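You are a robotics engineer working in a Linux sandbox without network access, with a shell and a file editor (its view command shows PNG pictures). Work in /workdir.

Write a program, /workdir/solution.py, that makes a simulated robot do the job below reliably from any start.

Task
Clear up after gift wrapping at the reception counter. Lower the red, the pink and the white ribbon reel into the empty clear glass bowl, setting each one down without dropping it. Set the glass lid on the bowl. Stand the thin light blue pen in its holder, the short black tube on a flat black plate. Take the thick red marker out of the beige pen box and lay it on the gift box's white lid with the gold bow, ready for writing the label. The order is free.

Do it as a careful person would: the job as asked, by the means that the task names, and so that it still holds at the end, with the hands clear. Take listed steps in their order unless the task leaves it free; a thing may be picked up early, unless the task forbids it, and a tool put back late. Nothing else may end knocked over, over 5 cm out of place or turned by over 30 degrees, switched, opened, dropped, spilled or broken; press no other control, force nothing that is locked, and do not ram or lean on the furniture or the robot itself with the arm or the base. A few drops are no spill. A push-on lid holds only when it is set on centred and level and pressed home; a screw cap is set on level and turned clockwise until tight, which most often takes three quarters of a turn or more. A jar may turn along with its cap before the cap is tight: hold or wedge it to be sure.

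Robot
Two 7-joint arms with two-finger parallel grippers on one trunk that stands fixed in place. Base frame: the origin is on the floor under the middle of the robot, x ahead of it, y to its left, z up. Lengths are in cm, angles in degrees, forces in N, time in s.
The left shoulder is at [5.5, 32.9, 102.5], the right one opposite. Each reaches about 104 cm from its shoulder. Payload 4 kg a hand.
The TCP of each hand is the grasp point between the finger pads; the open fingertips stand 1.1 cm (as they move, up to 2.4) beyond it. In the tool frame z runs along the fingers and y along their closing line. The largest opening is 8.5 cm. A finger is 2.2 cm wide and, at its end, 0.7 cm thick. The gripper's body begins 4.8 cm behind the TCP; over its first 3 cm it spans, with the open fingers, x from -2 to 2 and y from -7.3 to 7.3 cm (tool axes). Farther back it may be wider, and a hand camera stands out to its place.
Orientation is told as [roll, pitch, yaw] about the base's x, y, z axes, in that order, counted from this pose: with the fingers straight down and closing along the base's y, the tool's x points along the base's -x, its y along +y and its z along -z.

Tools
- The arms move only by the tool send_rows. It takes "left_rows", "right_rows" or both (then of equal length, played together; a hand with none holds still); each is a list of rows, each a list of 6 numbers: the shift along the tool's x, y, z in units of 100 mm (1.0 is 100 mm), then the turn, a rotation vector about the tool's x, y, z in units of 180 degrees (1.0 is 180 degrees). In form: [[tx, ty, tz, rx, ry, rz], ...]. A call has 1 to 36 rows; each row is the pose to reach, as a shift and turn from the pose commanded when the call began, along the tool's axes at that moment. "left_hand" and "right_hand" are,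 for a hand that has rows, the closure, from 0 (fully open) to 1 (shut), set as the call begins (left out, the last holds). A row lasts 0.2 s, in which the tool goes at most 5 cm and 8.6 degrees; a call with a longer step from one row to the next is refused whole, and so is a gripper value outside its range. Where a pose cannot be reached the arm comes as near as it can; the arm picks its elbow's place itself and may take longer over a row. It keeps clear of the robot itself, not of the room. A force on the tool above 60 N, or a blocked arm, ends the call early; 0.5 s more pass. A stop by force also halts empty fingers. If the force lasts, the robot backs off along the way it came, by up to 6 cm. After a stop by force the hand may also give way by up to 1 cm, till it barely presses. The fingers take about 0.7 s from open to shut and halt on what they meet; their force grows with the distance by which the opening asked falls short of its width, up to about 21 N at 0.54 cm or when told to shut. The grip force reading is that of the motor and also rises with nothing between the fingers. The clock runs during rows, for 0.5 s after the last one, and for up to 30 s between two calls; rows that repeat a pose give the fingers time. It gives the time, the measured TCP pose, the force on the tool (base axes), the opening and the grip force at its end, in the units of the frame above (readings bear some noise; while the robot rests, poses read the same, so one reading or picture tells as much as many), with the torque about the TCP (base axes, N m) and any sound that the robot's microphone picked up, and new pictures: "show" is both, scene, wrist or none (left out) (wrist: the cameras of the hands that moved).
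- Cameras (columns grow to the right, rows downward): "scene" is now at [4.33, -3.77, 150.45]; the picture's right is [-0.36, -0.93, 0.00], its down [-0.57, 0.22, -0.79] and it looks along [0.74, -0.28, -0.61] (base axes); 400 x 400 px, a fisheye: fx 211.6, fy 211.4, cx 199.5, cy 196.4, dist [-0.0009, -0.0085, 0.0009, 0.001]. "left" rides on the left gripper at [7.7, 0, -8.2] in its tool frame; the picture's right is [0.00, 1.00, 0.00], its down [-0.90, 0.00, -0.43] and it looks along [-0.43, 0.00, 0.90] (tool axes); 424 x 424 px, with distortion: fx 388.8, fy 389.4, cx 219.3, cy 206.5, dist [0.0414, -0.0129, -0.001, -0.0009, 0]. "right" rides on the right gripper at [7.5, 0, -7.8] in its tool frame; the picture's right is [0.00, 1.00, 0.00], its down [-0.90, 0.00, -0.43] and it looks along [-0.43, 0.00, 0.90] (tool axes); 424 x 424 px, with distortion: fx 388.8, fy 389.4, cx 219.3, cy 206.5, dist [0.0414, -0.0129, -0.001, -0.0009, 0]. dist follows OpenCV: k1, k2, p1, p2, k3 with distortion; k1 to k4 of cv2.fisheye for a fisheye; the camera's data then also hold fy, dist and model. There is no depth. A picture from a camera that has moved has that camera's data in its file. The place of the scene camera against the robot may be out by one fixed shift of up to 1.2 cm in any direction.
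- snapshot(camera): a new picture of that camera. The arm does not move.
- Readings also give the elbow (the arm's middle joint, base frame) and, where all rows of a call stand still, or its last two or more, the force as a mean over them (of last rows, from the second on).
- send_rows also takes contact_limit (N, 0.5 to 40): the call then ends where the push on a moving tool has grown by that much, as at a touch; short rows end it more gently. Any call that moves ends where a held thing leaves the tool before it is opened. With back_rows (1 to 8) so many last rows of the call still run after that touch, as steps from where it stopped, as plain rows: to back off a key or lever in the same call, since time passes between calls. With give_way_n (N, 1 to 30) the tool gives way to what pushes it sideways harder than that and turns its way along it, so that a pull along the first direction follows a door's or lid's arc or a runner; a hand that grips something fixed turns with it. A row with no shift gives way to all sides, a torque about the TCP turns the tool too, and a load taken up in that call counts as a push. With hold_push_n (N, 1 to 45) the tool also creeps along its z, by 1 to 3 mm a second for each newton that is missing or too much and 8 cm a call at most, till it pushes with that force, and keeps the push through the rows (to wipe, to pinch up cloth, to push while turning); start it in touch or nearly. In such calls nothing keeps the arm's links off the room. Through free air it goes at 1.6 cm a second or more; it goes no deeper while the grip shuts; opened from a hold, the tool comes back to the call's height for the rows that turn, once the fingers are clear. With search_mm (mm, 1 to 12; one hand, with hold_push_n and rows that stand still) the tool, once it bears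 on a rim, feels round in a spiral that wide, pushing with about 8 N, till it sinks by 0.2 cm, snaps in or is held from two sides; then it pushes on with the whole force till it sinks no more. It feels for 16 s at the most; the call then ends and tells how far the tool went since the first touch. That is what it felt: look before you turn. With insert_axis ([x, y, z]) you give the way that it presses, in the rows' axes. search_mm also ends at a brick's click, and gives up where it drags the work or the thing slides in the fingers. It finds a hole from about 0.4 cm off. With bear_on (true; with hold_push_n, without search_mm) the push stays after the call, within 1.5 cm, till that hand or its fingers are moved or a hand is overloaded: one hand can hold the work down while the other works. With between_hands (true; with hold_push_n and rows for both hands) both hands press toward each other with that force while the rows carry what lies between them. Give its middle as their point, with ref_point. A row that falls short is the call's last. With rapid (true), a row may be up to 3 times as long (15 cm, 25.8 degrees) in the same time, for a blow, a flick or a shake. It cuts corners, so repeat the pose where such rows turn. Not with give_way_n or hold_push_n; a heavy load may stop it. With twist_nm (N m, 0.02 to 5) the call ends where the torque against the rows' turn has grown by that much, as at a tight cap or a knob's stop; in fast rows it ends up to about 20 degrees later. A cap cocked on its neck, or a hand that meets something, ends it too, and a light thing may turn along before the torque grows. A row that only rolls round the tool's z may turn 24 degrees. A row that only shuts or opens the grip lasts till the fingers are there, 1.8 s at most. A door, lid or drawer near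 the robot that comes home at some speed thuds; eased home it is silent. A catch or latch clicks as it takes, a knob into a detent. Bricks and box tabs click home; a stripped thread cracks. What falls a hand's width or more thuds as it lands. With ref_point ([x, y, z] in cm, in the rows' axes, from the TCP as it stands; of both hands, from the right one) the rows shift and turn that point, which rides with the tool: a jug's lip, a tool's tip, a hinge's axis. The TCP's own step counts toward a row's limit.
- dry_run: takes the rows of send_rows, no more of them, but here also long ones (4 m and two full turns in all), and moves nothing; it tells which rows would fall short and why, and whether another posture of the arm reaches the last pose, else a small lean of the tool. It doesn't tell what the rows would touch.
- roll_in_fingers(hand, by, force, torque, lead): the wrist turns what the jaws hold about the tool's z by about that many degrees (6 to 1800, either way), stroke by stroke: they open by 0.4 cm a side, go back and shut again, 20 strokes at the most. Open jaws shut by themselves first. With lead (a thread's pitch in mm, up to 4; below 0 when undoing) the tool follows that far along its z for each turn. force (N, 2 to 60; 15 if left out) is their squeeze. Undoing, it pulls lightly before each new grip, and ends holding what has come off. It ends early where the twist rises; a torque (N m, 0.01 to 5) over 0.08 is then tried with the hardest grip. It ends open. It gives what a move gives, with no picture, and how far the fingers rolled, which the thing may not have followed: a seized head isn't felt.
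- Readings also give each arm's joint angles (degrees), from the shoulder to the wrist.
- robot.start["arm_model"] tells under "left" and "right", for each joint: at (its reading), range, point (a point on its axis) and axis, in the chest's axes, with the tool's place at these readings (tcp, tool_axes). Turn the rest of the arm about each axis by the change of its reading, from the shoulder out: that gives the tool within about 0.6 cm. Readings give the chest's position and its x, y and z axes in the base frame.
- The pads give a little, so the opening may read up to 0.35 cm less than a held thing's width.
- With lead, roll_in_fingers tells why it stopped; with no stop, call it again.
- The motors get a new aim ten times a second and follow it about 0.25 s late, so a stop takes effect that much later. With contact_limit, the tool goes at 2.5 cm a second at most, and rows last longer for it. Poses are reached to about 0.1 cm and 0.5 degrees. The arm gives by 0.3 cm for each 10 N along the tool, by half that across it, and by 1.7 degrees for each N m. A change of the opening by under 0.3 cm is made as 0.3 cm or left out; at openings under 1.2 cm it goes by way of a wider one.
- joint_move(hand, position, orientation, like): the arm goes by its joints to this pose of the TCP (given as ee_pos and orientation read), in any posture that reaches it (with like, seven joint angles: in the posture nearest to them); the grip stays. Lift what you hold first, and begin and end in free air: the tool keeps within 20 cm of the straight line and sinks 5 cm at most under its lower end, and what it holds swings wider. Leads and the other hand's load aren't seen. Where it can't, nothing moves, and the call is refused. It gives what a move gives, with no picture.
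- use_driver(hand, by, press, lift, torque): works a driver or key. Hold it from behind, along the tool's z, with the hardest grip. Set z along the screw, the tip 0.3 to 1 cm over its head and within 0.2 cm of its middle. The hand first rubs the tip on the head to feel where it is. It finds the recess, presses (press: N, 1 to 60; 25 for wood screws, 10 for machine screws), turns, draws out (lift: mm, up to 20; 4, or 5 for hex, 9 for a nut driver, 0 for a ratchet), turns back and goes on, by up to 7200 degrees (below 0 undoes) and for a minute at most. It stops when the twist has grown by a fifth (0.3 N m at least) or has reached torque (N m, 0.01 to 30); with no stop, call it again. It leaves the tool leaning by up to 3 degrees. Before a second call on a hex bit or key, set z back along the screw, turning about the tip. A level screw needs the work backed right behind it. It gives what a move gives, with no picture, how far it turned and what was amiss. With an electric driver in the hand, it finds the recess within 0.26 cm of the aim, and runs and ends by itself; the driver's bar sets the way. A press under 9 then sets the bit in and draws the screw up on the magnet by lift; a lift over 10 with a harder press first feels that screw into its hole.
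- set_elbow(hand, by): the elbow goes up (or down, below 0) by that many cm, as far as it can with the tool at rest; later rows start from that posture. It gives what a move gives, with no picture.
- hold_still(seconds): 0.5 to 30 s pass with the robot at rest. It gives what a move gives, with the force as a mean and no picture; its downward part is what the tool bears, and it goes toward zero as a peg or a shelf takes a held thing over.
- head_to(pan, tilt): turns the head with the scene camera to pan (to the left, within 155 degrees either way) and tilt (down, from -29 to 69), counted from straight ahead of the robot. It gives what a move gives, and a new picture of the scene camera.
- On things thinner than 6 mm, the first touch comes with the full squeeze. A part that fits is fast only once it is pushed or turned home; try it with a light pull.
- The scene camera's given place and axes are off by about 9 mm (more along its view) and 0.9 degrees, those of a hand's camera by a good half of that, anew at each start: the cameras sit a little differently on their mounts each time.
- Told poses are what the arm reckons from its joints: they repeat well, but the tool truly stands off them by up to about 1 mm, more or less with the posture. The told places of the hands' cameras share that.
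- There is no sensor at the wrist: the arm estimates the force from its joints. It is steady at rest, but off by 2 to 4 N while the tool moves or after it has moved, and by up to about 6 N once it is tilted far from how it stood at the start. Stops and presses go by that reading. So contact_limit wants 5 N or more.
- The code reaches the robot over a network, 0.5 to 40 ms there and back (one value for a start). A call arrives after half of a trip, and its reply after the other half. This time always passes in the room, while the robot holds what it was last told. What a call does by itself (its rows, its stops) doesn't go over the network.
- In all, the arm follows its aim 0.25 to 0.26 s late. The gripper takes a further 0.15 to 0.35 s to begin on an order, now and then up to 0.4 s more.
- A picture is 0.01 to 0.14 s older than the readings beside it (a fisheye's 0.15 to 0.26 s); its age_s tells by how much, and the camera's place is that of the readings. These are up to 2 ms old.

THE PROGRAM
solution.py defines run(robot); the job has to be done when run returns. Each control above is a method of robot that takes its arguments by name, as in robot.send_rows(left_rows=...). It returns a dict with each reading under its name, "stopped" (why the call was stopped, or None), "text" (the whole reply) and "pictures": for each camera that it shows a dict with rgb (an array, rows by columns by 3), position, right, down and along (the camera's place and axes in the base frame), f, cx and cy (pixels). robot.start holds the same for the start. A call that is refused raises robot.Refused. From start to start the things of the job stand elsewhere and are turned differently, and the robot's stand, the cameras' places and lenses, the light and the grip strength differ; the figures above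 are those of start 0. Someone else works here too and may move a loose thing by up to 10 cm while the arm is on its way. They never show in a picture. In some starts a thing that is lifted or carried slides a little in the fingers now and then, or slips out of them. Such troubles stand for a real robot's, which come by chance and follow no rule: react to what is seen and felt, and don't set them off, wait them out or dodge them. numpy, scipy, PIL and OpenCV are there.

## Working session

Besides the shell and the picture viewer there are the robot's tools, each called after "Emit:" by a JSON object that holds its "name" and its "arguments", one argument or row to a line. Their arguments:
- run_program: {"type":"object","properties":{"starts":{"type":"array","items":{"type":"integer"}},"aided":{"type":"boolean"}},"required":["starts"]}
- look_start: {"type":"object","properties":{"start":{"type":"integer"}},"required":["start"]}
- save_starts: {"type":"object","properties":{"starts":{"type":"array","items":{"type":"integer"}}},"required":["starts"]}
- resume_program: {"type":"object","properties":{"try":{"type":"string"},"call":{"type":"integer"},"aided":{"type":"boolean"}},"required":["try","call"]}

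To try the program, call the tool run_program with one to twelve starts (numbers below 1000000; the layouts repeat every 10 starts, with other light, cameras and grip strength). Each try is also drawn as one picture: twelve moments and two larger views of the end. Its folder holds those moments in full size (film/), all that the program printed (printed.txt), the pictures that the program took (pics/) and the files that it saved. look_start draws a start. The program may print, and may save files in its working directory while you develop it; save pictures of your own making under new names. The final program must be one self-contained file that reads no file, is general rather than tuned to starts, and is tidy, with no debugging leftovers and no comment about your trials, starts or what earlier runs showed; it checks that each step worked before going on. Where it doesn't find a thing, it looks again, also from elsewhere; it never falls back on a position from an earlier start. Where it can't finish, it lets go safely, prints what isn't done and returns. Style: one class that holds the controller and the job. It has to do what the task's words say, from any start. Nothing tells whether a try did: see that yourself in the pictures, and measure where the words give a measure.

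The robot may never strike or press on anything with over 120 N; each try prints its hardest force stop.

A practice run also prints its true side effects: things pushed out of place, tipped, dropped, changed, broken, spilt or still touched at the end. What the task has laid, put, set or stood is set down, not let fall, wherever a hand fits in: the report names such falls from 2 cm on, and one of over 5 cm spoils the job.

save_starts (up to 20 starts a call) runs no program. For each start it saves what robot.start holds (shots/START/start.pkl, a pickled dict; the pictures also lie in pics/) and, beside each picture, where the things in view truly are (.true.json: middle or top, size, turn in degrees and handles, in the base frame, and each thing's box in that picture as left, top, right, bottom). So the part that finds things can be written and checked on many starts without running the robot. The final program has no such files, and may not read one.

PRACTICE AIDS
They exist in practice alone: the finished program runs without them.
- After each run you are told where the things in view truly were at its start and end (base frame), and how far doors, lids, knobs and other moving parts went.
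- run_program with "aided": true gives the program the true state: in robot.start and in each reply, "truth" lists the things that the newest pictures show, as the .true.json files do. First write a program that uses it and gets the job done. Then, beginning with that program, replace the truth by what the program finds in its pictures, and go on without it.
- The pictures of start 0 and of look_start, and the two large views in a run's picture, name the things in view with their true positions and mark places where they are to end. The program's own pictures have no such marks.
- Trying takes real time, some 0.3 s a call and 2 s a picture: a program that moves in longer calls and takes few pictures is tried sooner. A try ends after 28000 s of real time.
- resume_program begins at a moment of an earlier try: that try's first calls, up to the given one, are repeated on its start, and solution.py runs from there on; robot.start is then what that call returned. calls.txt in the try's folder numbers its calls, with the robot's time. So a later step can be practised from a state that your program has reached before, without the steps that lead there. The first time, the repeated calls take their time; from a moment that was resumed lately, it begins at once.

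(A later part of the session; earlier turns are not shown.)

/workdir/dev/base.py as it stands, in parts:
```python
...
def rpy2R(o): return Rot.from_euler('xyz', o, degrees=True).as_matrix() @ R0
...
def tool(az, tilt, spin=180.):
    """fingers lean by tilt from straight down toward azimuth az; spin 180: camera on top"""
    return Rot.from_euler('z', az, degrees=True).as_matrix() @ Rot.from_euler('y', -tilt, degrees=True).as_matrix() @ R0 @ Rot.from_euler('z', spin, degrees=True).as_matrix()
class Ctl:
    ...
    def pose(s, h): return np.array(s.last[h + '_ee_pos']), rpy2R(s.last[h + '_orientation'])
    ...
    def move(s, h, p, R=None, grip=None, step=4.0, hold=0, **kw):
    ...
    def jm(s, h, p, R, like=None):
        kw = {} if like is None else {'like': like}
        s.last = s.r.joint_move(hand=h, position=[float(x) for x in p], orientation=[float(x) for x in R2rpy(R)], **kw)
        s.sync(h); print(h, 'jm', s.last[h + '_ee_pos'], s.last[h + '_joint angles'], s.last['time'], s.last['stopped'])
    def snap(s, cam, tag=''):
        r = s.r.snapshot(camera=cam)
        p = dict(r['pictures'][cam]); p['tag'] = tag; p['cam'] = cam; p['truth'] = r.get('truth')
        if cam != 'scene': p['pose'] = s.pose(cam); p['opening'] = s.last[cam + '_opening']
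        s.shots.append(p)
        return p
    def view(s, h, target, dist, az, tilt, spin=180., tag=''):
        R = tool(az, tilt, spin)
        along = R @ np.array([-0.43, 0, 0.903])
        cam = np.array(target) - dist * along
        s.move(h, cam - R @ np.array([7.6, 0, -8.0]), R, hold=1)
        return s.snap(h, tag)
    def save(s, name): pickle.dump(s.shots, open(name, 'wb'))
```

Emit:
{"name": "run_program", "arguments": {
  "starts": [0],
  "aided": true
}}

```text
start 0: the program ran to its end; ended at 44 s after 23 calls; force stops 0; side effects: none; picture: runs/003_start0/film.png
truly, at the start (base frame, cm): ribbon spool middle [54.5, -13.0, 101.3], turned -90.0 degrees; crystal bowl middle [67.0, -11.6, 103.8], turned -90.0 degrees; ribbon spool middle [56.0, -22.0, 101.3], turned -90.0 degrees; ribbon spool middle [70.9, 23.8, 101.3], turned 5.0 degrees; crystal lid middle [73.0, 9.0, 105.0], turned -90.0 degrees; desk pen middle [58.0, -4.8, 100.5], turned 0.0 degrees; penstand top [73.3, -26.2, 101.2], turned -134.0 degrees; gift box lid middle [63.5, -46.4, 105.7], turned -85.0 degrees; ball timer top middle [59.0, -31.2, 105.8], turned to 0.0 degrees (shut 0.0, open 330.0); red ball timer middle [59.0, -31.2, 102.0], turned -90.0 degrees; magazine middle [78.0, 40.5, 109.0], turned -15.0 degrees; appointment folder middle [79.0, 40.5, 110.2], turned -16.0 degrees; magazine middle [79.0, 42.5, 108.3], turned -24.0 degrees; magazine middle [80.0, 44.5, 107.6], turned -15.0 degrees
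truly, at the end (base frame, cm): ribbon spool middle [54.5, -13.0, 101.3], turned -90.0 degrees; crystal bowl middle [67.0, -11.6, 103.8], turned -90.0 degrees; ribbon spool middle [56.0, -22.0, 101.3], turned -90.0 degrees; ribbon spool middle [70.9, 23.8, 101.3], turned 5.0 degrees; crystal lid middle [73.0, 9.0, 105.0], turned -90.0 degrees; desk pen middle [58.0, -4.8, 100.5], turned 0.0 degrees; penstand top [73.3, -26.2, 101.2], turned -134.0 degrees; marker pen middle [75.5, -37.3, 108.6], turned -90.0 degrees; gift box lid middle [63.5, -46.4, 105.7], turned -85.0 degrees; ball timer top middle [59.0, -31.2, 105.8], turned to 0.0 degrees (shut 0.0, open 330.0); magazine middle [78.0, 40.5, 109.0], turned -15.0 degrees; appointment folder middle [79.0, 40.5, 110.2], turned -16.0 degrees; red ball timer middle [59.0, -31.2, 102.0], turned -90.0 degrees; magazine middle [79.0, 42.5, 108.3], turned -24.0 degrees; magazine middle [80.0, 44.5, 107.6], turned -15.0 degrees; chocolate gift box middle [63.5, -46.4, 102.5], turned -85.0 degrees
truly, parts that move: ball timer top turns from 0 (shut) to 330 (open) degrees: 0 at the start, 0 to 0 on the way, 0 at the end
right jm [44.98, -33.02, 130.02] [-1.0, -17.8, -0.4, 90.4, -0.5, 62.5, 0.8] 8.5 None
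left jm [44.97, 33.0, 129.98] [-0.9, -17.9, -0.2, 90.6, -0.6, 62.2, 0.6] 17.2 None
time: 18.5
left_ee_pos: [44.97, 32.99, 129.98]
left_orientation: [0.2, 45.1, -179.8]
left_wrist_force: [-1.1, -0.8, -1.0]
left_moment: [0.05, -0.38, -0.01]
left_opening: 8.51
left_gripper_force: 0.1
left_joint angles: [-0.9, -17.9, -0.2, 90.6, -0.6, 62.2, 0.6]
left_elbow: [-6.91, 33.31, 142.49]
right_ee_pos: [44.98, -33.01, 130.02]
right_orientation: [0.4, 44.9, -179.6]
right_wrist_force: [2.8, -0.6, 2.0]
right_moment: [0.3, 0.33, 0.03]
right_opening: 8.51
right_gripper_force: 0.1
right_joint angles: [-1.0, -17.8, -0.4, 90.4, -0.4, 62.5, 0.9]
right_elbow: [-6.91, -33.31, 142.5]
chest position: [0.01, 0.01, 102.48]
chest axes: [[1.0, 0.0, 0.0], [0.0, 1.0, 0.0], [0.0, 0.0, 1.0]]
head pan, tilt: [0.1, 38.0]
right to [ 49.7 -46.  124.9] err 0.15 0.33 None [5.4, -13.4, 28.6, 100.0, -17.8, 46.5, 31.9] [2.3, -1.3, 2.1] 8.51
right to [ 61.4 -36.  125. ] err 0.07 0.40 None [7.4, -2.1, 13.0, 95.4, -8.1, 31.9, 10.2] [2.0, 0.2, 1.1] 8.51
right to [ 63.4 -27.7 117.2] err 0.01 0.41 None [10.3, 6.4, 9.5, 93.3, -12.6, 36.2, 15.6] [1.5, -0.5, 0.5] 8.51
right to [ 55.  -15.2 124.8] err 0.12 0.44 None [23.2, -1.4, 0.2, 87.4, 7.1, 49.4, -10.6] [2.0, -1.3, 1.2] 8.51
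right to [ 51.3  -9.8 120.7] err 0.18 0.39 None [28.3, 3.4, -5.2, 83.7, 12.4, 59.7, -21.8] [1.9, -0.9, 1.0] 8.51
right to [ 50.1 -16.5 115.9] err 0.14 0.31 None [-47.3, -22.2, -52.5, 132.8, 53.4, -20.8, -64.7] [2.7, -0.5, 0.6] 8.51
right to [ 45 -33 130] err 0.09 0.23 None [9.6, -18.2, 5.5, 90.8, 4.7, 62.3, -4.3] [1.7, -0.7, 1.5] 8.51
left to [ 61.   12.2 124.8] err 0.05 0.25 None [9.2, 8.8, -18.0, 76.9, 13.3, 51.0, -14.9] [-2.2, 0.5, -0.8] 8.51
left to [ 57.4  13.2 116.5] err 0.06 0.15 None [-36.1, 46.2, -108.7, 121.9, 115.8, 72.0, -94.0] [1.6, 1.6, 1.0] 8.51
left to [ 57.5  23.3 123.6] err 0.06 0.14 None [-45.9, 41.5, -120.0, 94.1, 81.4, 82.4, -61.6] [0.0, 0.4, -1.7] 8.51
```

```bash
cd /workdir; ls runs/003_start0 runs/003_start0/pics; cat runs/003_start0/calls.txt | cut -c1-200 | head -30
cat > dev/mont.py <<'E'
import sys, pickle, cv2, numpy as np
def mont(imgs, out, cols=3, scale=1.5, gamma=1.0, tags=None):
    T=[]
    for i,im in enumerate(imgs):
        im=np.asarray(im)
        if gamma!=1: im=(255*(im/255.)**gamma).astype(np.uint8)
        im=cv2.resize(im,(int(424*scale),int(424*scale)),interpolation=cv2.INTER_CUBIC).copy()
        if im.ndim==2: im=cv2.cvtColor(im,cv2.COLOR_GRAY2RGB)
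        if tags: cv2.putText(im,str(tags[i]),(5,18),0,0.6,(255,255,0),1,cv2.LINE_AA)
        T.append(im)
    while len(T)%cols: T.append(np.zeros_like(T[0]))
    M=np.vstack([np.hstack(T[i:i+cols]) for i in range(0,len(T),cols)])
    cv2.imwrite(out,M[:,:,::-1])
if __name__=='__main__':
    S=pickle.load(open(sys.argv[1],'rb'))
    idx=eval(sys.argv[2]) if len(sys.argv)>2 else range(len(S))
    g=float(sys.argv[3]) if len(sys.argv)>3 else 1
    sc=float(sys.argv[4]) if len(sys.argv)>4 else 1.5
    cols=int(sys.argv[5]) if len(sys.argv)>5 else 3
    mont([S[i]['rgb'] for i in idx],'pics/m.png',cols,sc,g,[f"{i} {S[i]['tag']}" for i in idx])
E
python3 dev/mont.py runs/003_start0/ex1.pkl 'range(1,10)' 0.7 1.5
```

```text
runs/003_start0:
calls.txt
ex1.pkl
film
film.png
pics
printed.txt
solution.py

runs/003_start0/pics:
000_left.json
000_left.png
000_right.json
000_right.png
000_scene.json
000_scene.png
005_scene.json
005_scene.png
006_scene.json
006_scene.png
008_right.json
008_right.png
010_right.json
010_right.png
013_right.json
013_right.png
015_right.json
015_right.png
017_right.json
017_right.png
020_right.json
020_right.png
024_left.json
024_left.png
027_left.json
027_left.png
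029_left.json
029_left.png
1 8.5 s joint_move
2 17.2 s joint_move
3 18.5 s head_to
4 18.5 s snapshot
5 20.0 s send_rows
6 20.1 s snapshot
7 22.4 s send_rows
8 22.4 s snapshot
9 23.7 s send_rows
10 23.8 s snapshot
11 25.5 s send_rows
12 25.5 s snapshot
13 27.4 s send_rows
14 27.4 s snapshot
15 30.4 s send_rows
16 30.4 s snapshot
17 34.6 s send_rows
18 36.9 s send_rows
19 37.0 s snapshot
20 42.1 s send_rows
21 42.1 s snapshot
22 43.7 s send_rows
23 43.7 s snapshot
```

View /workdir/pics/m.png

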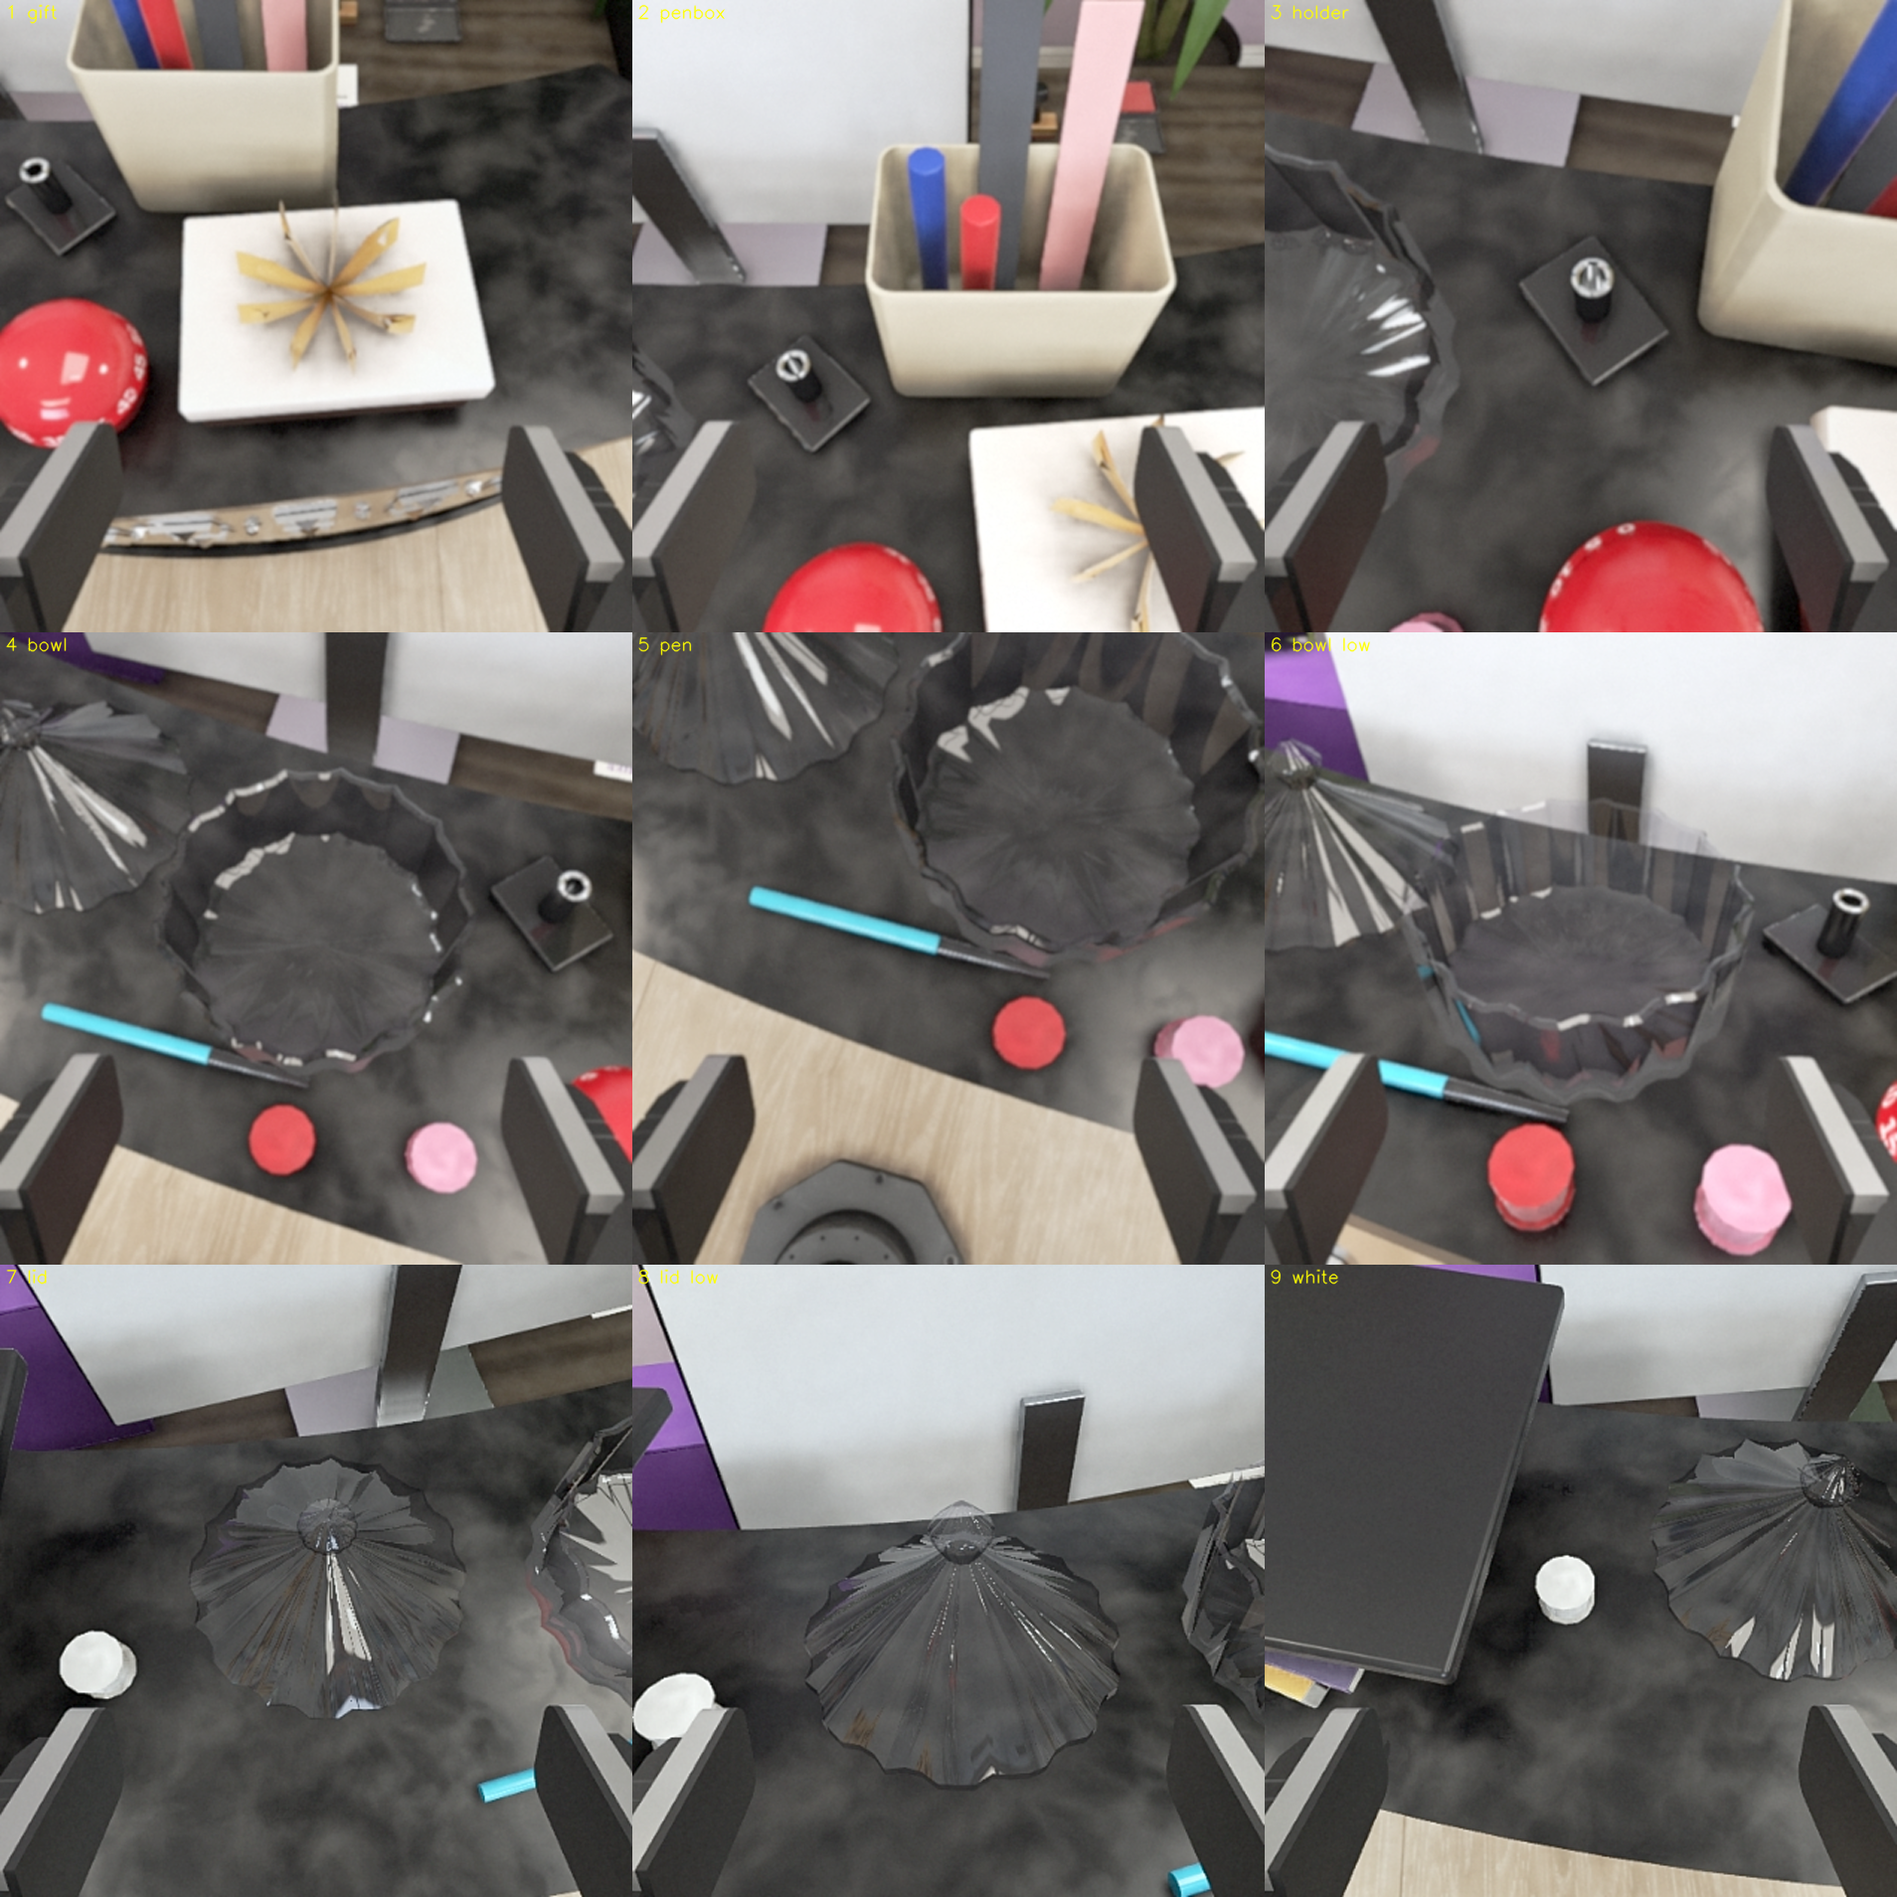

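```bash
cd /workdir; cat > dev/cam.py <<'E'
import numpy as np, cv2, pickle
from scipy.spatial.transform import Rotation as Rot
class Cam:
    def __init__(s,p):
        s.p=np.array(p['position'],float); R=np.array([p['right'],p['down'],p['along']],float).T
        u,_,v=np.linalg.svd(R); s.R=u@v
        s.K=np.array([[p['f'],0,p['cx']],[0,p.get('fy',p['f']),p['cy']],[0,0,1]]); s.d=np.array(p['dist'],float); s.fish=p['model']=='fisheye'; s.rgb=p['rgb']
    def proj(s,X):
        X=np.asarray(X,float); q=((X.reshape(-1,3)-s.p)@s.R)
        if s.fish: uv=cv2.fisheye.projectPoints(q[None],np.zeros(3),np.zeros(3),s.K,s.d)[0]
        else: uv=cv2.projectPoints(q,np.zeros(3),np.zeros(3),s.K,s.d)[0]
        return uv.reshape(X.shape[:-1]+(2,))
    def ray(s,uv):
        uv=np.asarray(uv,float); a=uv.reshape(-1,1,2)
        n=(cv2.fisheye.undistortPoints(a,s.K,s.d) if s.fish else cv2.undistortPoints(a,s.K,s.d)).reshape(-1,2)
        d=np.c_[n,np.ones(len(n))]@s.R.T; d/=np.linalg.norm(d,axis=1)[:,None]
        return d.reshape(uv.shape[:-1]+(3,))
    def onz(s,uv,z):
        d=s.ray(uv); return s.p+d*((z-s.p[2])/d[...,2])[...,None]
def tri(obs):
    A=np.zeros((3,3));b=np.zeros(3)
    for c,uv in obs:
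        d=c.ray(uv);M=np.eye(3)-np.outer(d,d);A+=M;b+=M@c.p
    X=np.linalg.solve(A,b); return X,[round(float(np.linalg.norm(c.proj(X)-uv)),1) for c,uv in obs]
E
cat > dev/m1.py <<'E'
from cam import *
np.set_printoptions(precision=2,suppress=True)
S=pickle.load(open('../runs/003_start0/ex1.pkl','rb')); C=[Cam(p) for p in S]
def P(i,x,y):
    k=i-1; return C[i],np.array([(x-(k%3)*636+.5)/1.5-.5,(y-(k//3)*636+.5)/1.5-.5])
print('ring',tri([P(1,35,171),P(2,798,368),P(3,1601,279),P(4,577,890),P(6,1860,905)]))
print('plate near',tri([P(1,60,254),P(2,818,451),P(3,1604,383),P(4,558,973),P(6,1857,1004)]))
print('plate right',tri([P(1,116,213),P(2,875,400),P(3,1677,334),P(4,615,938)]))
print('plate left',tri([P(1,6,203),P(2,753,383),P(3,1529,285),P(4,496,895),P(6,1775,938)]))
print('red reel',tri([P(4,283,1146),P(5,1035,1039),P(6,1540,1172)]))
print('pink reel',tri([P(4,445,1165),P(5,1214,1057),P(6,1750,1196)]))
print('pen joint',tri([P(4,210,1061),P(5,943,949),P(6,1455,1093)]))
print('pen tip',tri([P(4,309,1089),P(5,1055,978),P(6,1577,1122)]))
print('pen end',tri([P(4,44,1017),P(5,756,900)]))
print('gift far left',tri([P(1,184,220),P(2,976,432),P(3,1835,410)]))
print('box near left top',tri([P(1,72,62),P(2,875,286),P(3,1785,195)]))
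print('box near right top',tri([P(1,338,62),P(2,1179,285)]))
print('box near left bottom',tri([P(1,140,210),P(2,902,396),P(3,1715,330)]))
print('knob',tri([P(7,329,1535),P(8,968,1543),P(9,1841,1490)]))
print('knob tip',tri([P(8,967,1510),P(9,1855,1464)]))
print('white',tri([P(7,92,1672),P(8,678,1716),P(9,1574,1594)]))
print('monitor stand top',tri([P(6,1627,746),P(8,1058,1402)]))
print('monitor low left',tri([P(7,116,1433),P(8,745,1538)]))
for x,y in[(184,220),(459,202),(497,386),(181,413),(332,295),(238,262),(240,315),(298,372),(352,370),(417,325),(428,275),(398,222)]:
    c,uv=P(1,x,y);print(c.onz(uv,105.3))
for x,y in[(1572,1298),(1465,1685),(1272,1648)]:
    c,uv=P(9,x,y);print('folder',c.onz(uv,111))
for x,y in[(986,208),(932,157)]:
    c,uv=P(2,x,y);print('marker top',c.onz(uv,116.9))
for x,y in[(875,286),(1179,285),(1152,148),(890,150)]:
    c,uv=P(2,x,y);print('box',c.onz(uv,112))
for t in S[2]['truth']: print(t)
for t in S[1]['truth']: print(t)
for s in S[1:2]+S[7:8]:
    p,R=s['pose']; c=Cam(s); print((c.p-p)@R, R.T@c.R)
E
cd dev; python3 m1.py
```

```text
ring (array([ 73.64, -25.86, 103.1 ]), [2.2, 1.8, 3.0, 3.6, 4.5])
plate near (array([ 69.64, -26.67,  99.17]), [1.3, 2.6, 1.9, 3.4, 4.3])
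plate right (array([ 73.02, -30.05,  98.9 ]), [1.8, 3.0, 3.3, 2.3])
plate left (array([ 74.18, -21.83,  99.05]), [1.9, 3.4, 1.2, 3.3, 2.9])
red reel (array([ 54.43, -12.68, 102.68]), [1.6, 4.1, 3.3])
pink reel (array([ 55.73, -21.07, 102.7 ]), [2.6, 2.5, 2.1])
pen joint (array([ 57.87,  -6.99, 100.63]), [1.3, 3.6, 2.8])
pen tip (array([ 57.82, -13.13, 100.79]), [1.0, 3.3, 2.8])
pen end (array([57.97,  4.36, 99.07]), [1.4, 1.5])
gift far left (array([ 69.33, -36.59, 103.74]), [1.0, 2.7, 5.0])
box near left top (array([ 74.06, -31.87, 111.76]), [2.8, 2.6, 7.0])
box near right top (array([ 74.33, -46.43, 111.66]), [1.2, 1.4])
box near left bottom (array([ 73.41, -31.87,  99.04]), [0.4, 1.5, 1.7])
knob (array([ 72.78,   9.09, 107.91]), [1.0, 1.0, 1.1])
knob tip (array([ 73.2 ,   8.93, 109.6 ]), [1.7, 1.7])
white (array([ 70.43,  23.85, 102.37]), [0.9, 1.7, 0.5])
monitor stand top (array([98.19, -6.41, 99.17]), [2.2, 2.3])
monitor low left (array([91.05, 22.17, 95.58]), [2.4, 2.5])
[ 68.4  -37.11 105.3 ]
[ 69.64 -54.   105.3 ]
[ 57.84 -54.92 105.3 ]
[ 56.42 -38.17 105.3 ]
[ 63.28 -46.12 105.3 ]
[ 65.47 -40.57 105.3 ]
[ 62.04 -40.9  105.3 ]
[ 58.65 -44.26 105.3 ]
[ 58.75 -47.19 105.3 ]
[ 61.39 -50.88 105.3 ]
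[ 64.56 -51.73 105.3 ]
[ 68.21 -50.16 105.3 ]
folder [ 84.9   22.64 111.  ]
folder [ 62.93  28.49 111.  ]
folder [ 65.24  36.53 111.  ]
marker top [ 74.73 -36.96 116.9 ]
marker top [ 77.55 -34.68 116.9 ]
box [ 74.07 -31.78 112.  ]
box [ 74.04 -46.21 112.  ]
box [ 82.85 -46.32 112.  ]
box [ 82.85 -31.97 112.  ]
{'name': 'ribbon spool', 'centre': [54.5, -13.0, 101.3], 'size': [3.6, 3.6, 2.6], 'yaw': -90.0, 'tilt': 0, 'foot_top_z': [100.0, 102.6]}
{'name': 'crystal bowl', 'centre': [67.0, -11.6, 103.8], 'size': [17.6, 17.2, 7.5], 'yaw': -90.0, 'tilt': 0, 'foot_top_z': [100.0, 107.5]}
{'name': 'ribbon spool', 'centre': [56.0, -22.0, 101.3], 'size': [3.6, 3.6, 2.6], 'yaw': -90.0, 'tilt': 0, 'foot_top_z': [100.0, 102.6]}
{'name': 'ribbon spool', 'centre': [70.9, 23.8, 101.3], 'size': [3.6, 3.6, 2.6], 'yaw': 5.0, 'tilt': 0, 'foot_top_z': [100.0, 102.6]}
{'name': 'crystal lid', 'centre': [73.0, 9.0, 105.0], 'size': [17.6, 17.6, 10.0], 'yaw': -90.0, 'tilt': 0, 'foot_top_z': [100.0, 110.0], 'handles': [[73.0, 9.0, 108.2]]}
{'name': 'desk pen', 'centre': [58.0, -4.8, 100.5], 'size': [1.0, 1.0, 17.5], 'yaw': 0.0, 'tilt': 90, 'foot_top_z': [100.0, 101.0]}
{'name': 'penstand', 'top': [73.3, -26.2, 101.2], 'size': [1.0, 1.0], 'yaw': -134.0}
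{'name': 'marker pen', 'centre': [75.5, -37.3, 108.6], 'size': [1.8, 1.8, 16.5], 'yaw': -90.0, 'tilt': 0, 'foot_top_z': [100.4, 116.9]}
{'name': 'gift box lid', 'centre': [63.5, -46.4, 105.7], 'size': [17.8, 12.8, 4.6], 'yaw': -85.0, 'tilt': 0, 'foot_top_z': [103.4, 108.0]}
{'name': 'ball timer top', 'centre': [59.0, -31.2, 105.8], 'handles': [[59.0, -31.2, 106.2]], 'moves': 'turns', 'axis': [0.0, 0.0, -1.0], 'pivot': [59.0, -31.2, 104.0], 'now': 0.0, 'shut_open': [0.0, 330.0]}
{'name': 'marker pen', 'centre': [78.0, -34.8, 108.9], 'size': [1.8, 1.8, 17.0], 'yaw': -90.0, 'tilt': 0, 'foot_top_z': [100.4, 117.4]}
{'name': 'red ball timer', 'centre': [59.0, -31.2, 102.0], 'size': [8.6, 8.6, 4.0], 'yaw': -90.0, 'tilt': 0, 'foot_top_z': [100.0, 104.0]}
{'name': 'long emery board', 'centre': [82.6, -38.8, 113.7], 'size': [2.8, 0.2, 27.0], 'yaw': -90.0, 'tilt': 11, 'foot_top_z': [100.4, 126.9]}
{'name': 'chocolate gift box', 'centre': [63.5, -46.4, 102.5], 'size': [17.0, 12.0, 5.0], 'yaw': -85.0, 'tilt': 0, 'foot_top_z': [100.0, 105.0]}
{'name': 'pen box', 'centre': [78.0, -39.3, 106.7], 'size': [15.0, 10.0, 13.5], 'yaw': -90.0, 'tilt': 0, 'foot_top_z': [100.0, 113.5]}
{'name': 'long emery board', 'centre': [82.0, -43.3, 110.7], 'size': [2.8, 0.2, 21.0], 'yaw': -90.0, 'tilt': 11, 'foot_top_z': [100.4, 121.0]}
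{'name': 'ribbon spool', 'centre': [54.5, -13.0, 101.3], 'size': [3.6, 3.6, 2.6], 'yaw': -90.0, 'tilt': 0, 'foot_top_z': [100.0, 102.6]}
{'name': 'crystal bowl', 'centre': [67.0, -11.6, 103.8], 'size': [17.6, 17.2, 7.5], 'yaw': -90.0, 'tilt': 0, 'foot_top_z': [100.0, 107.5]}
{'name': 'ribbon spool', 'centre': [56.0, -22.0, 101.3], 'size': [3.6, 3.6, 2.6], 'yaw': -90.0, 'tilt': 0, 'foot_top_z': [100.0, 102.6]}
{'name': 'ribbon spool', 'centre': [70.9, 23.8, 101.3], 'size': [3.6, 3.6, 2.6], 'yaw': 5.0, 'tilt': 0, 'foot_top_z': [100.0, 102.6]}
{'name': 'crystal lid', 'centre': [73.0, 9.0, 105.0], 'size': [17.6, 17.6, 10.0], 'yaw': -90.0, 'tilt': 0, 'foot_top_z': [100.0, 110.0], 'handles': [[73.0, 9.0, 108.2]]}
{'name': 'desk pen', 'centre': [58.0, -4.8, 100.5], 'size': [1.0, 1.0, 17.5], 'yaw': 0.0, 'tilt': 90, 'foot_top_z': [100.0, 101.0]}
{'name': 'penstand', 'top': [73.3, -26.2, 101.2], 'size': [1.0, 1.0], 'yaw': -134.0}
{'name': 'marker pen', 'centre': [75.5, -37.3, 108.6], 'size': [1.8, 1.8, 16.5], 'yaw': -90.0, 'tilt': 0, 'foot_top_z': [100.4, 116.9]}
{'name': 'gift box lid', 'centre': [63.5, -46.4, 105.7], 'size': [17.8, 12.8, 4.6], 'yaw': -85.0, 'tilt': 0, 'foot_top_z': [103.4, 108.0]}
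{'name': 'ball timer top', 'centre': [59.0, -31.2, 105.8], 'handles': [[59.0, -31.2, 106.2]], 'moves': 'turns', 'axis': [0.0, 0.0, -1.0], 'pivot': [59.0, -31.2, 104.0], 'now': 0.0, 'shut_open': [0.0, 330.0]}
{'name': 'chocolate gift box', 'centre': [63.5, -46.4, 102.5], 'size': [17.0, 12.0, 5.0], 'yaw': -85.0, 'tilt': 0, 'foot_top_z': [100.0, 105.0]}
{'name': 'red ball timer', 'centre': [59.0, -31.2, 102.0], 'size': [8.6, 8.6, 4.0], 'yaw': -90.0, 'tilt': 0, 'foot_top_z': [100.0, 104.0]}
{'name': 'marker pen', 'centre': [78.0, -34.8, 108.9], 'size': [1.8, 1.8, 17.0], 'yaw': -90.0, 'tilt': 0, 'foot_top_z': [100.4, 117.4]}
{'name': 'pen box', 'centre': [78.0, -39.3, 106.7], 'size': [15.0, 10.0, 13.5], 'yaw': -90.0, 'tilt': 0, 'foot_top_z': [100.0, 113.5]}
{'name': 'long emery board', 'centre': [82.0, -43.3, 110.7], 'size': [2.8, 0.2, 21.0], 'yaw': -90.0, 'tilt': 11, 'foot_top_z': [100.4, 121.0]}
{'name': 'long emery board', 'centre': [82.6, -38.8, 113.7], 'size': [2.8, 0.2, 27.0], 'yaw': -90.0, 'tilt': 11, 'foot_top_z': [100.4, 126.9]}
[ 7.49  0.05 -7.76] [[-0.   -0.9  -0.43]
 [ 1.    0.   -0.  ]
 [ 0.   -0.43  0.9 ]]
[ 7.78 -0.07 -8.05] [[ 0.   -0.9  -0.43]
 [ 1.    0.   -0.  ]
 [ 0.   -0.43  0.9 ]]
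```

```bash
cd /workdir/dev; cat > m2.py <<'E'
from cam import *
from base import *
from mont import mont
np.set_printoptions(precision=2,suppress=True,linewidth=200)
ims=[]
for s in range(20):
    st=pickle.load(open(f'../shots/{s}/start.pkl','rb'))
    o=[]
    for h in('left','right'):
        p=np.array(st[h+'_ee_pos']);R=rpy2R(st[h+'_orientation']);c=Cam(st['pictures'][h]);M=R.T@c.R
        N=np.array([[0,-.903,-.429],[1,0,0],[0,-.429,.903]])
        o+=[(c.p-p)@R,Rot.from_matrix(N.T@M).as_rotvec(degrees=True),round(c.K[0,0],1),c.K[:2,2]]
    print(s,*o, st['pictures']['left']['dist'] if s<3 else '')
    if s<12: ims.append(st['pictures']['left']['rgb'])
mont(ims,'../pics/m.png',4,1.0)
E
python3 m2.py
```

```text
0 [ 7.58  0.02 -8.17] [ 0.01  0.05 -0.02] 388.8 [219.3 206.5] [ 7.53 -0.08 -7.75] [-0.    0.12 -0.04] 388.8 [219.3 206.5] [ 0.04 -0.01 -0.   -0.    0.  ]
1 [ 7.66  0.09 -8.15] [-0.1   0.04  0.08] 388.8 [219.3 206.5] [ 7.68 -0.03 -8.08] [-0.13  0.    0.06] 388.8 [219.3 206.5] [ 0.04 -0.01 -0.   -0.    0.  ]
2 [ 7.77  0.02 -8.15] [-0.06 -0.01  0.02] 388.8 [219.3 206.5] [ 7.7   0.04 -8.1 ] [-0.06 -0.04 -0.01] 388.8 [219.3 206.5] [ 0.04 -0.01 -0.   -0.    0.  ]
3 [ 7.8  -0.05 -8.16] [ 0.06 -0.04 -0.05] 388.8 [219.3 206.5] [ 7.84  0.06 -8.01] [ 0.02 -0.01 -0.07] 388.8 [219.3 206.5] 
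4 [ 7.66  0.08 -8.18] [-0.04 -0.01  0.02] 388.8 [219.3 206.5] [ 7.66  0.   -8.08] [-0.03 -0.03 -0.01] 388.8 [219.3 206.5] 
5 [ 7.63  0.11 -8.15] [-0.06 -0.02 -0.01] 388.8 [219.3 206.5] [ 7.65 -0.02 -8.12] [-0.06 -0.03 -0.03] 388.8 [219.3 206.5] 
6 [ 7.77  0.07 -8.19] [-0.07 -0.06  0.08] 388.8 [219.3 206.5] [ 7.66  0.01 -8.07] [-0.11 -0.06 -0.01] 388.8 [219.3 206.5] 
7 [ 7.76 -0.07 -8.17] [-0.02  0.03  0.13] 388.8 [219.3 206.5] [ 7.72  0.04 -8.12] [-0.01  0.05  0.14] 388.8 [219.3 206.5] 
8 [ 7.77 -0.01 -8.16] [-0.09 -0.02  0.04] 388.8 [219.3 206.5] [ 7.67  0.02 -8.09] [-0.04  0.01  0.06] 388.8 [219.3 206.5] 
9 [ 7.59  0.02 -8.15] [-0.06 -0.02  0.01] 388.8 [219.3 206.5] [ 7.67 -0.06 -8.06] [-0.06  0.    0.06] 388.8 [219.3 206.5] 
10 [ 7.58  0.02 -8.17] [-0.04 -0.12 -0.06] 388.8 [219.3 206.5] [ 7.69 -0.08 -8.11] [-0.02 -0.1  -0.05] 388.8 [219.3 206.5] 
11 [ 7.65 -0.08 -8.15] [-0.13  0.02  0.08] 388.8 [219.3 206.5] [ 7.71 -0.03 -8.05] [-0.17 -0.    0.05] 388.8 [219.3 206.5] 
12 [ 7.62 -0.01 -8.14] [-0.13  0.08 -0.02] 388.8 [219.3 206.5] [ 7.69 -0.04 -8.1 ] [-0.13  0.07  0.  ] 388.8 [219.3 206.5] 
13 [ 7.67 -0.1  -8.16] [-0.09 -0.    0.02] 388.8 [219.3 206.5] [ 7.73 -0.03 -8.09] [-0.06 -0.03  0.  ] 388.8 [219.3 206.5] 
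14 [ 7.61 -0.01 -8.16] [-0.15  0.05  0.04] 388.8 [219.3 206.5] [ 7.69 -0.05 -8.08] [-0.15 -0.01  0.02] 388.8 [219.3 206.5] 
15 [ 7.59 -0.03 -8.16] [ 0.06 -0.    0.02] 388.8 [219.3 206.5] [ 7.71 -0.05 -8.09] [0.05 0.01 0.  ] 388.8 [219.3 206.5] 
16 [ 7.76  0.02 -8.17] [-0.03 -0.06  0.02] 388.8 [219.3 206.5] [ 7.66  0.01 -8.11] [-0.04 -0.04 -0.01] 388.8 [219.3 206.5] 
17 [ 7.69 -0.14 -8.19] [-0.18 -0.04  0.04] 388.8 [219.3 206.5] [ 7.69  0.01 -8.08] [-0.13 -0.01  0.07] 388.8 [219.3 206.5] 
18 [ 7.61 -0.07 -8.16] [-0.15  0.03  0.03] 388.8 [219.3 206.5] [ 7.73 -0.03 -8.08] [-0.16 -0.    0.06] 388.8 [219.3 206.5] 
19 [ 7.67 -0.06 -8.18] [-0.05  0.03 -0.04] 388.8 [219.3 206.5] [ 7.74 -0.03 -8.06] [-0.06  0.09 -0.04] 388.8 [219.3 206.5] 
```

View /workdir/pics/m.png

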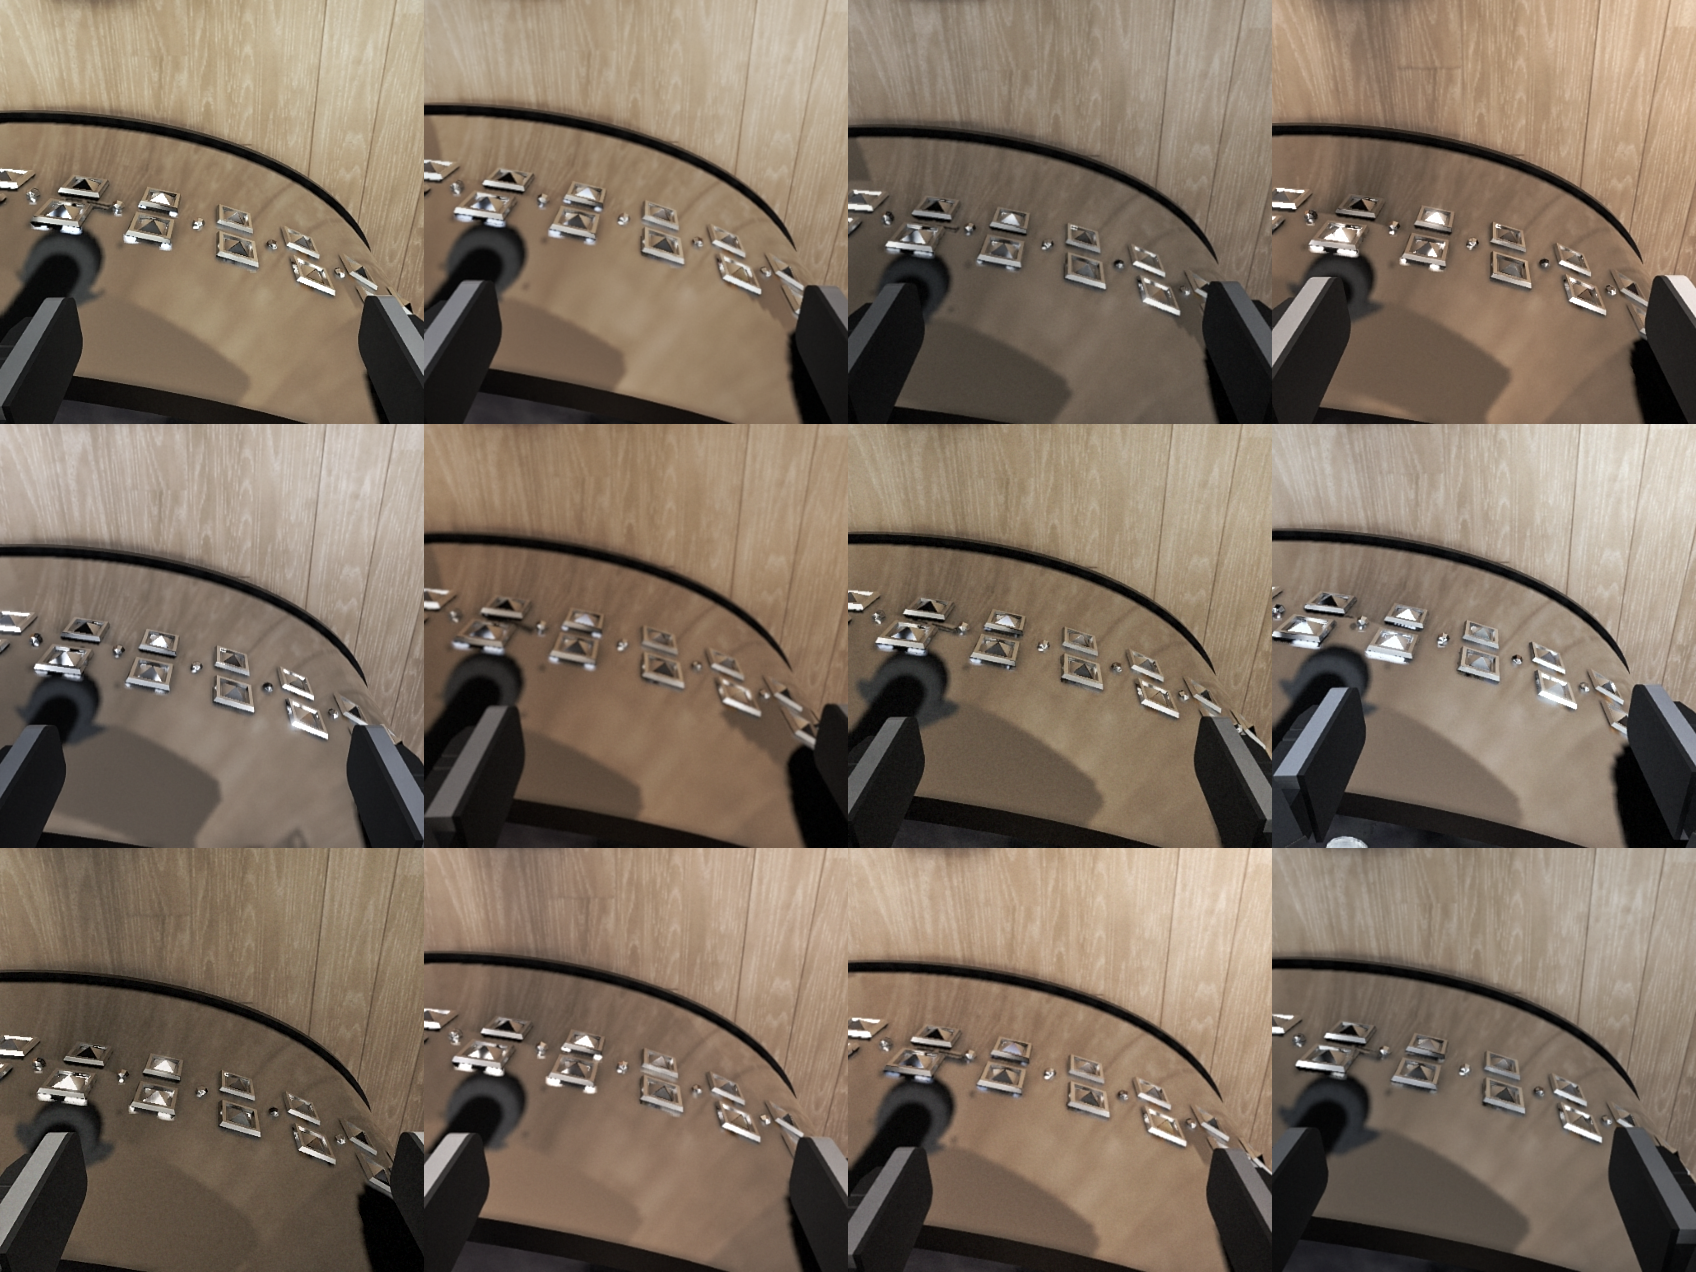

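```bash
cd /workdir; cat > dev/ex2.py <<'E'
def run(robot):
    c = Ctl(robot)
    c.jm('right', [45, -25, 130], tool(0, 30), [0, 0, 0, 100, 0, 40, 0])
    c.jm('left', [45, 33, 130], tool(0, 45), [0, 0, 0, 100, 0, 40, 0])
    c.move('right', [48, -22, 120], tool(0, 0))
    c.view('left', [48, -22, 131], 38, -75, 105, tag='side')
    c.move('right', [48, -22, 120], tool(0, 0, 105), grip=0.55, hold=3)
    c.snap('left', 'front')
    c.move('right', [48, -22, 120], tool(0, 0, 105), grip=1, hold=3)
    c.snap('left', 'front shut')
    c.move('left', [45, 33, 130], tool(0, 45))
    c.view('left', [75, 30, 105], 40, 20, 65, tag='books')
    c.view('left', [75, 40, 105], 55, 0, 55, tag='books2')
    c.move('left', [45, 33, 130], tool(0, 45))
    c.move('right', [55, -46, 118], tool(0, 0))
    for xy in [(63.5,-46.4),(63.5,-43.4),(63.5,-41.4),(63.5,-39.4),(60.5,-46.4),(58.5,-46.4),(57.0,-46.4),(60,-42.5)]:
        c.move('right', [*xy, 112], tool(0, 0), hold=2)
        c.move('right', [*xy, 106.5], step=0.2, contact_limit=5)
        print('PROBE', xy, c.pose('right')[0][2]-2.4)
        c.move('right', [*xy, 112], tool(0, 0))
    c.move('right', [55, -46, 118], tool(0, 20), grip=0)
    c.view('right', [63.5, -46.4, 105], 22, 0, 25, tag='bow')
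    c.view('right', [63.5, -46.4, 105], 28, 0, 95, tag='bow side')
    c.move('right', [55, -30, 125], tool(0, 45))
    c.view('right', [73.3, -26.2, 103], 19, -10, 35, tag='holder')
    c.view('right', [73.3, -26.2, 103], 22, -20, 70, tag='holder')
    c.save('ex2.pkl')
E
cat dev/base.py dev/ex2.py > solution.py
```

```text
(no output)
```

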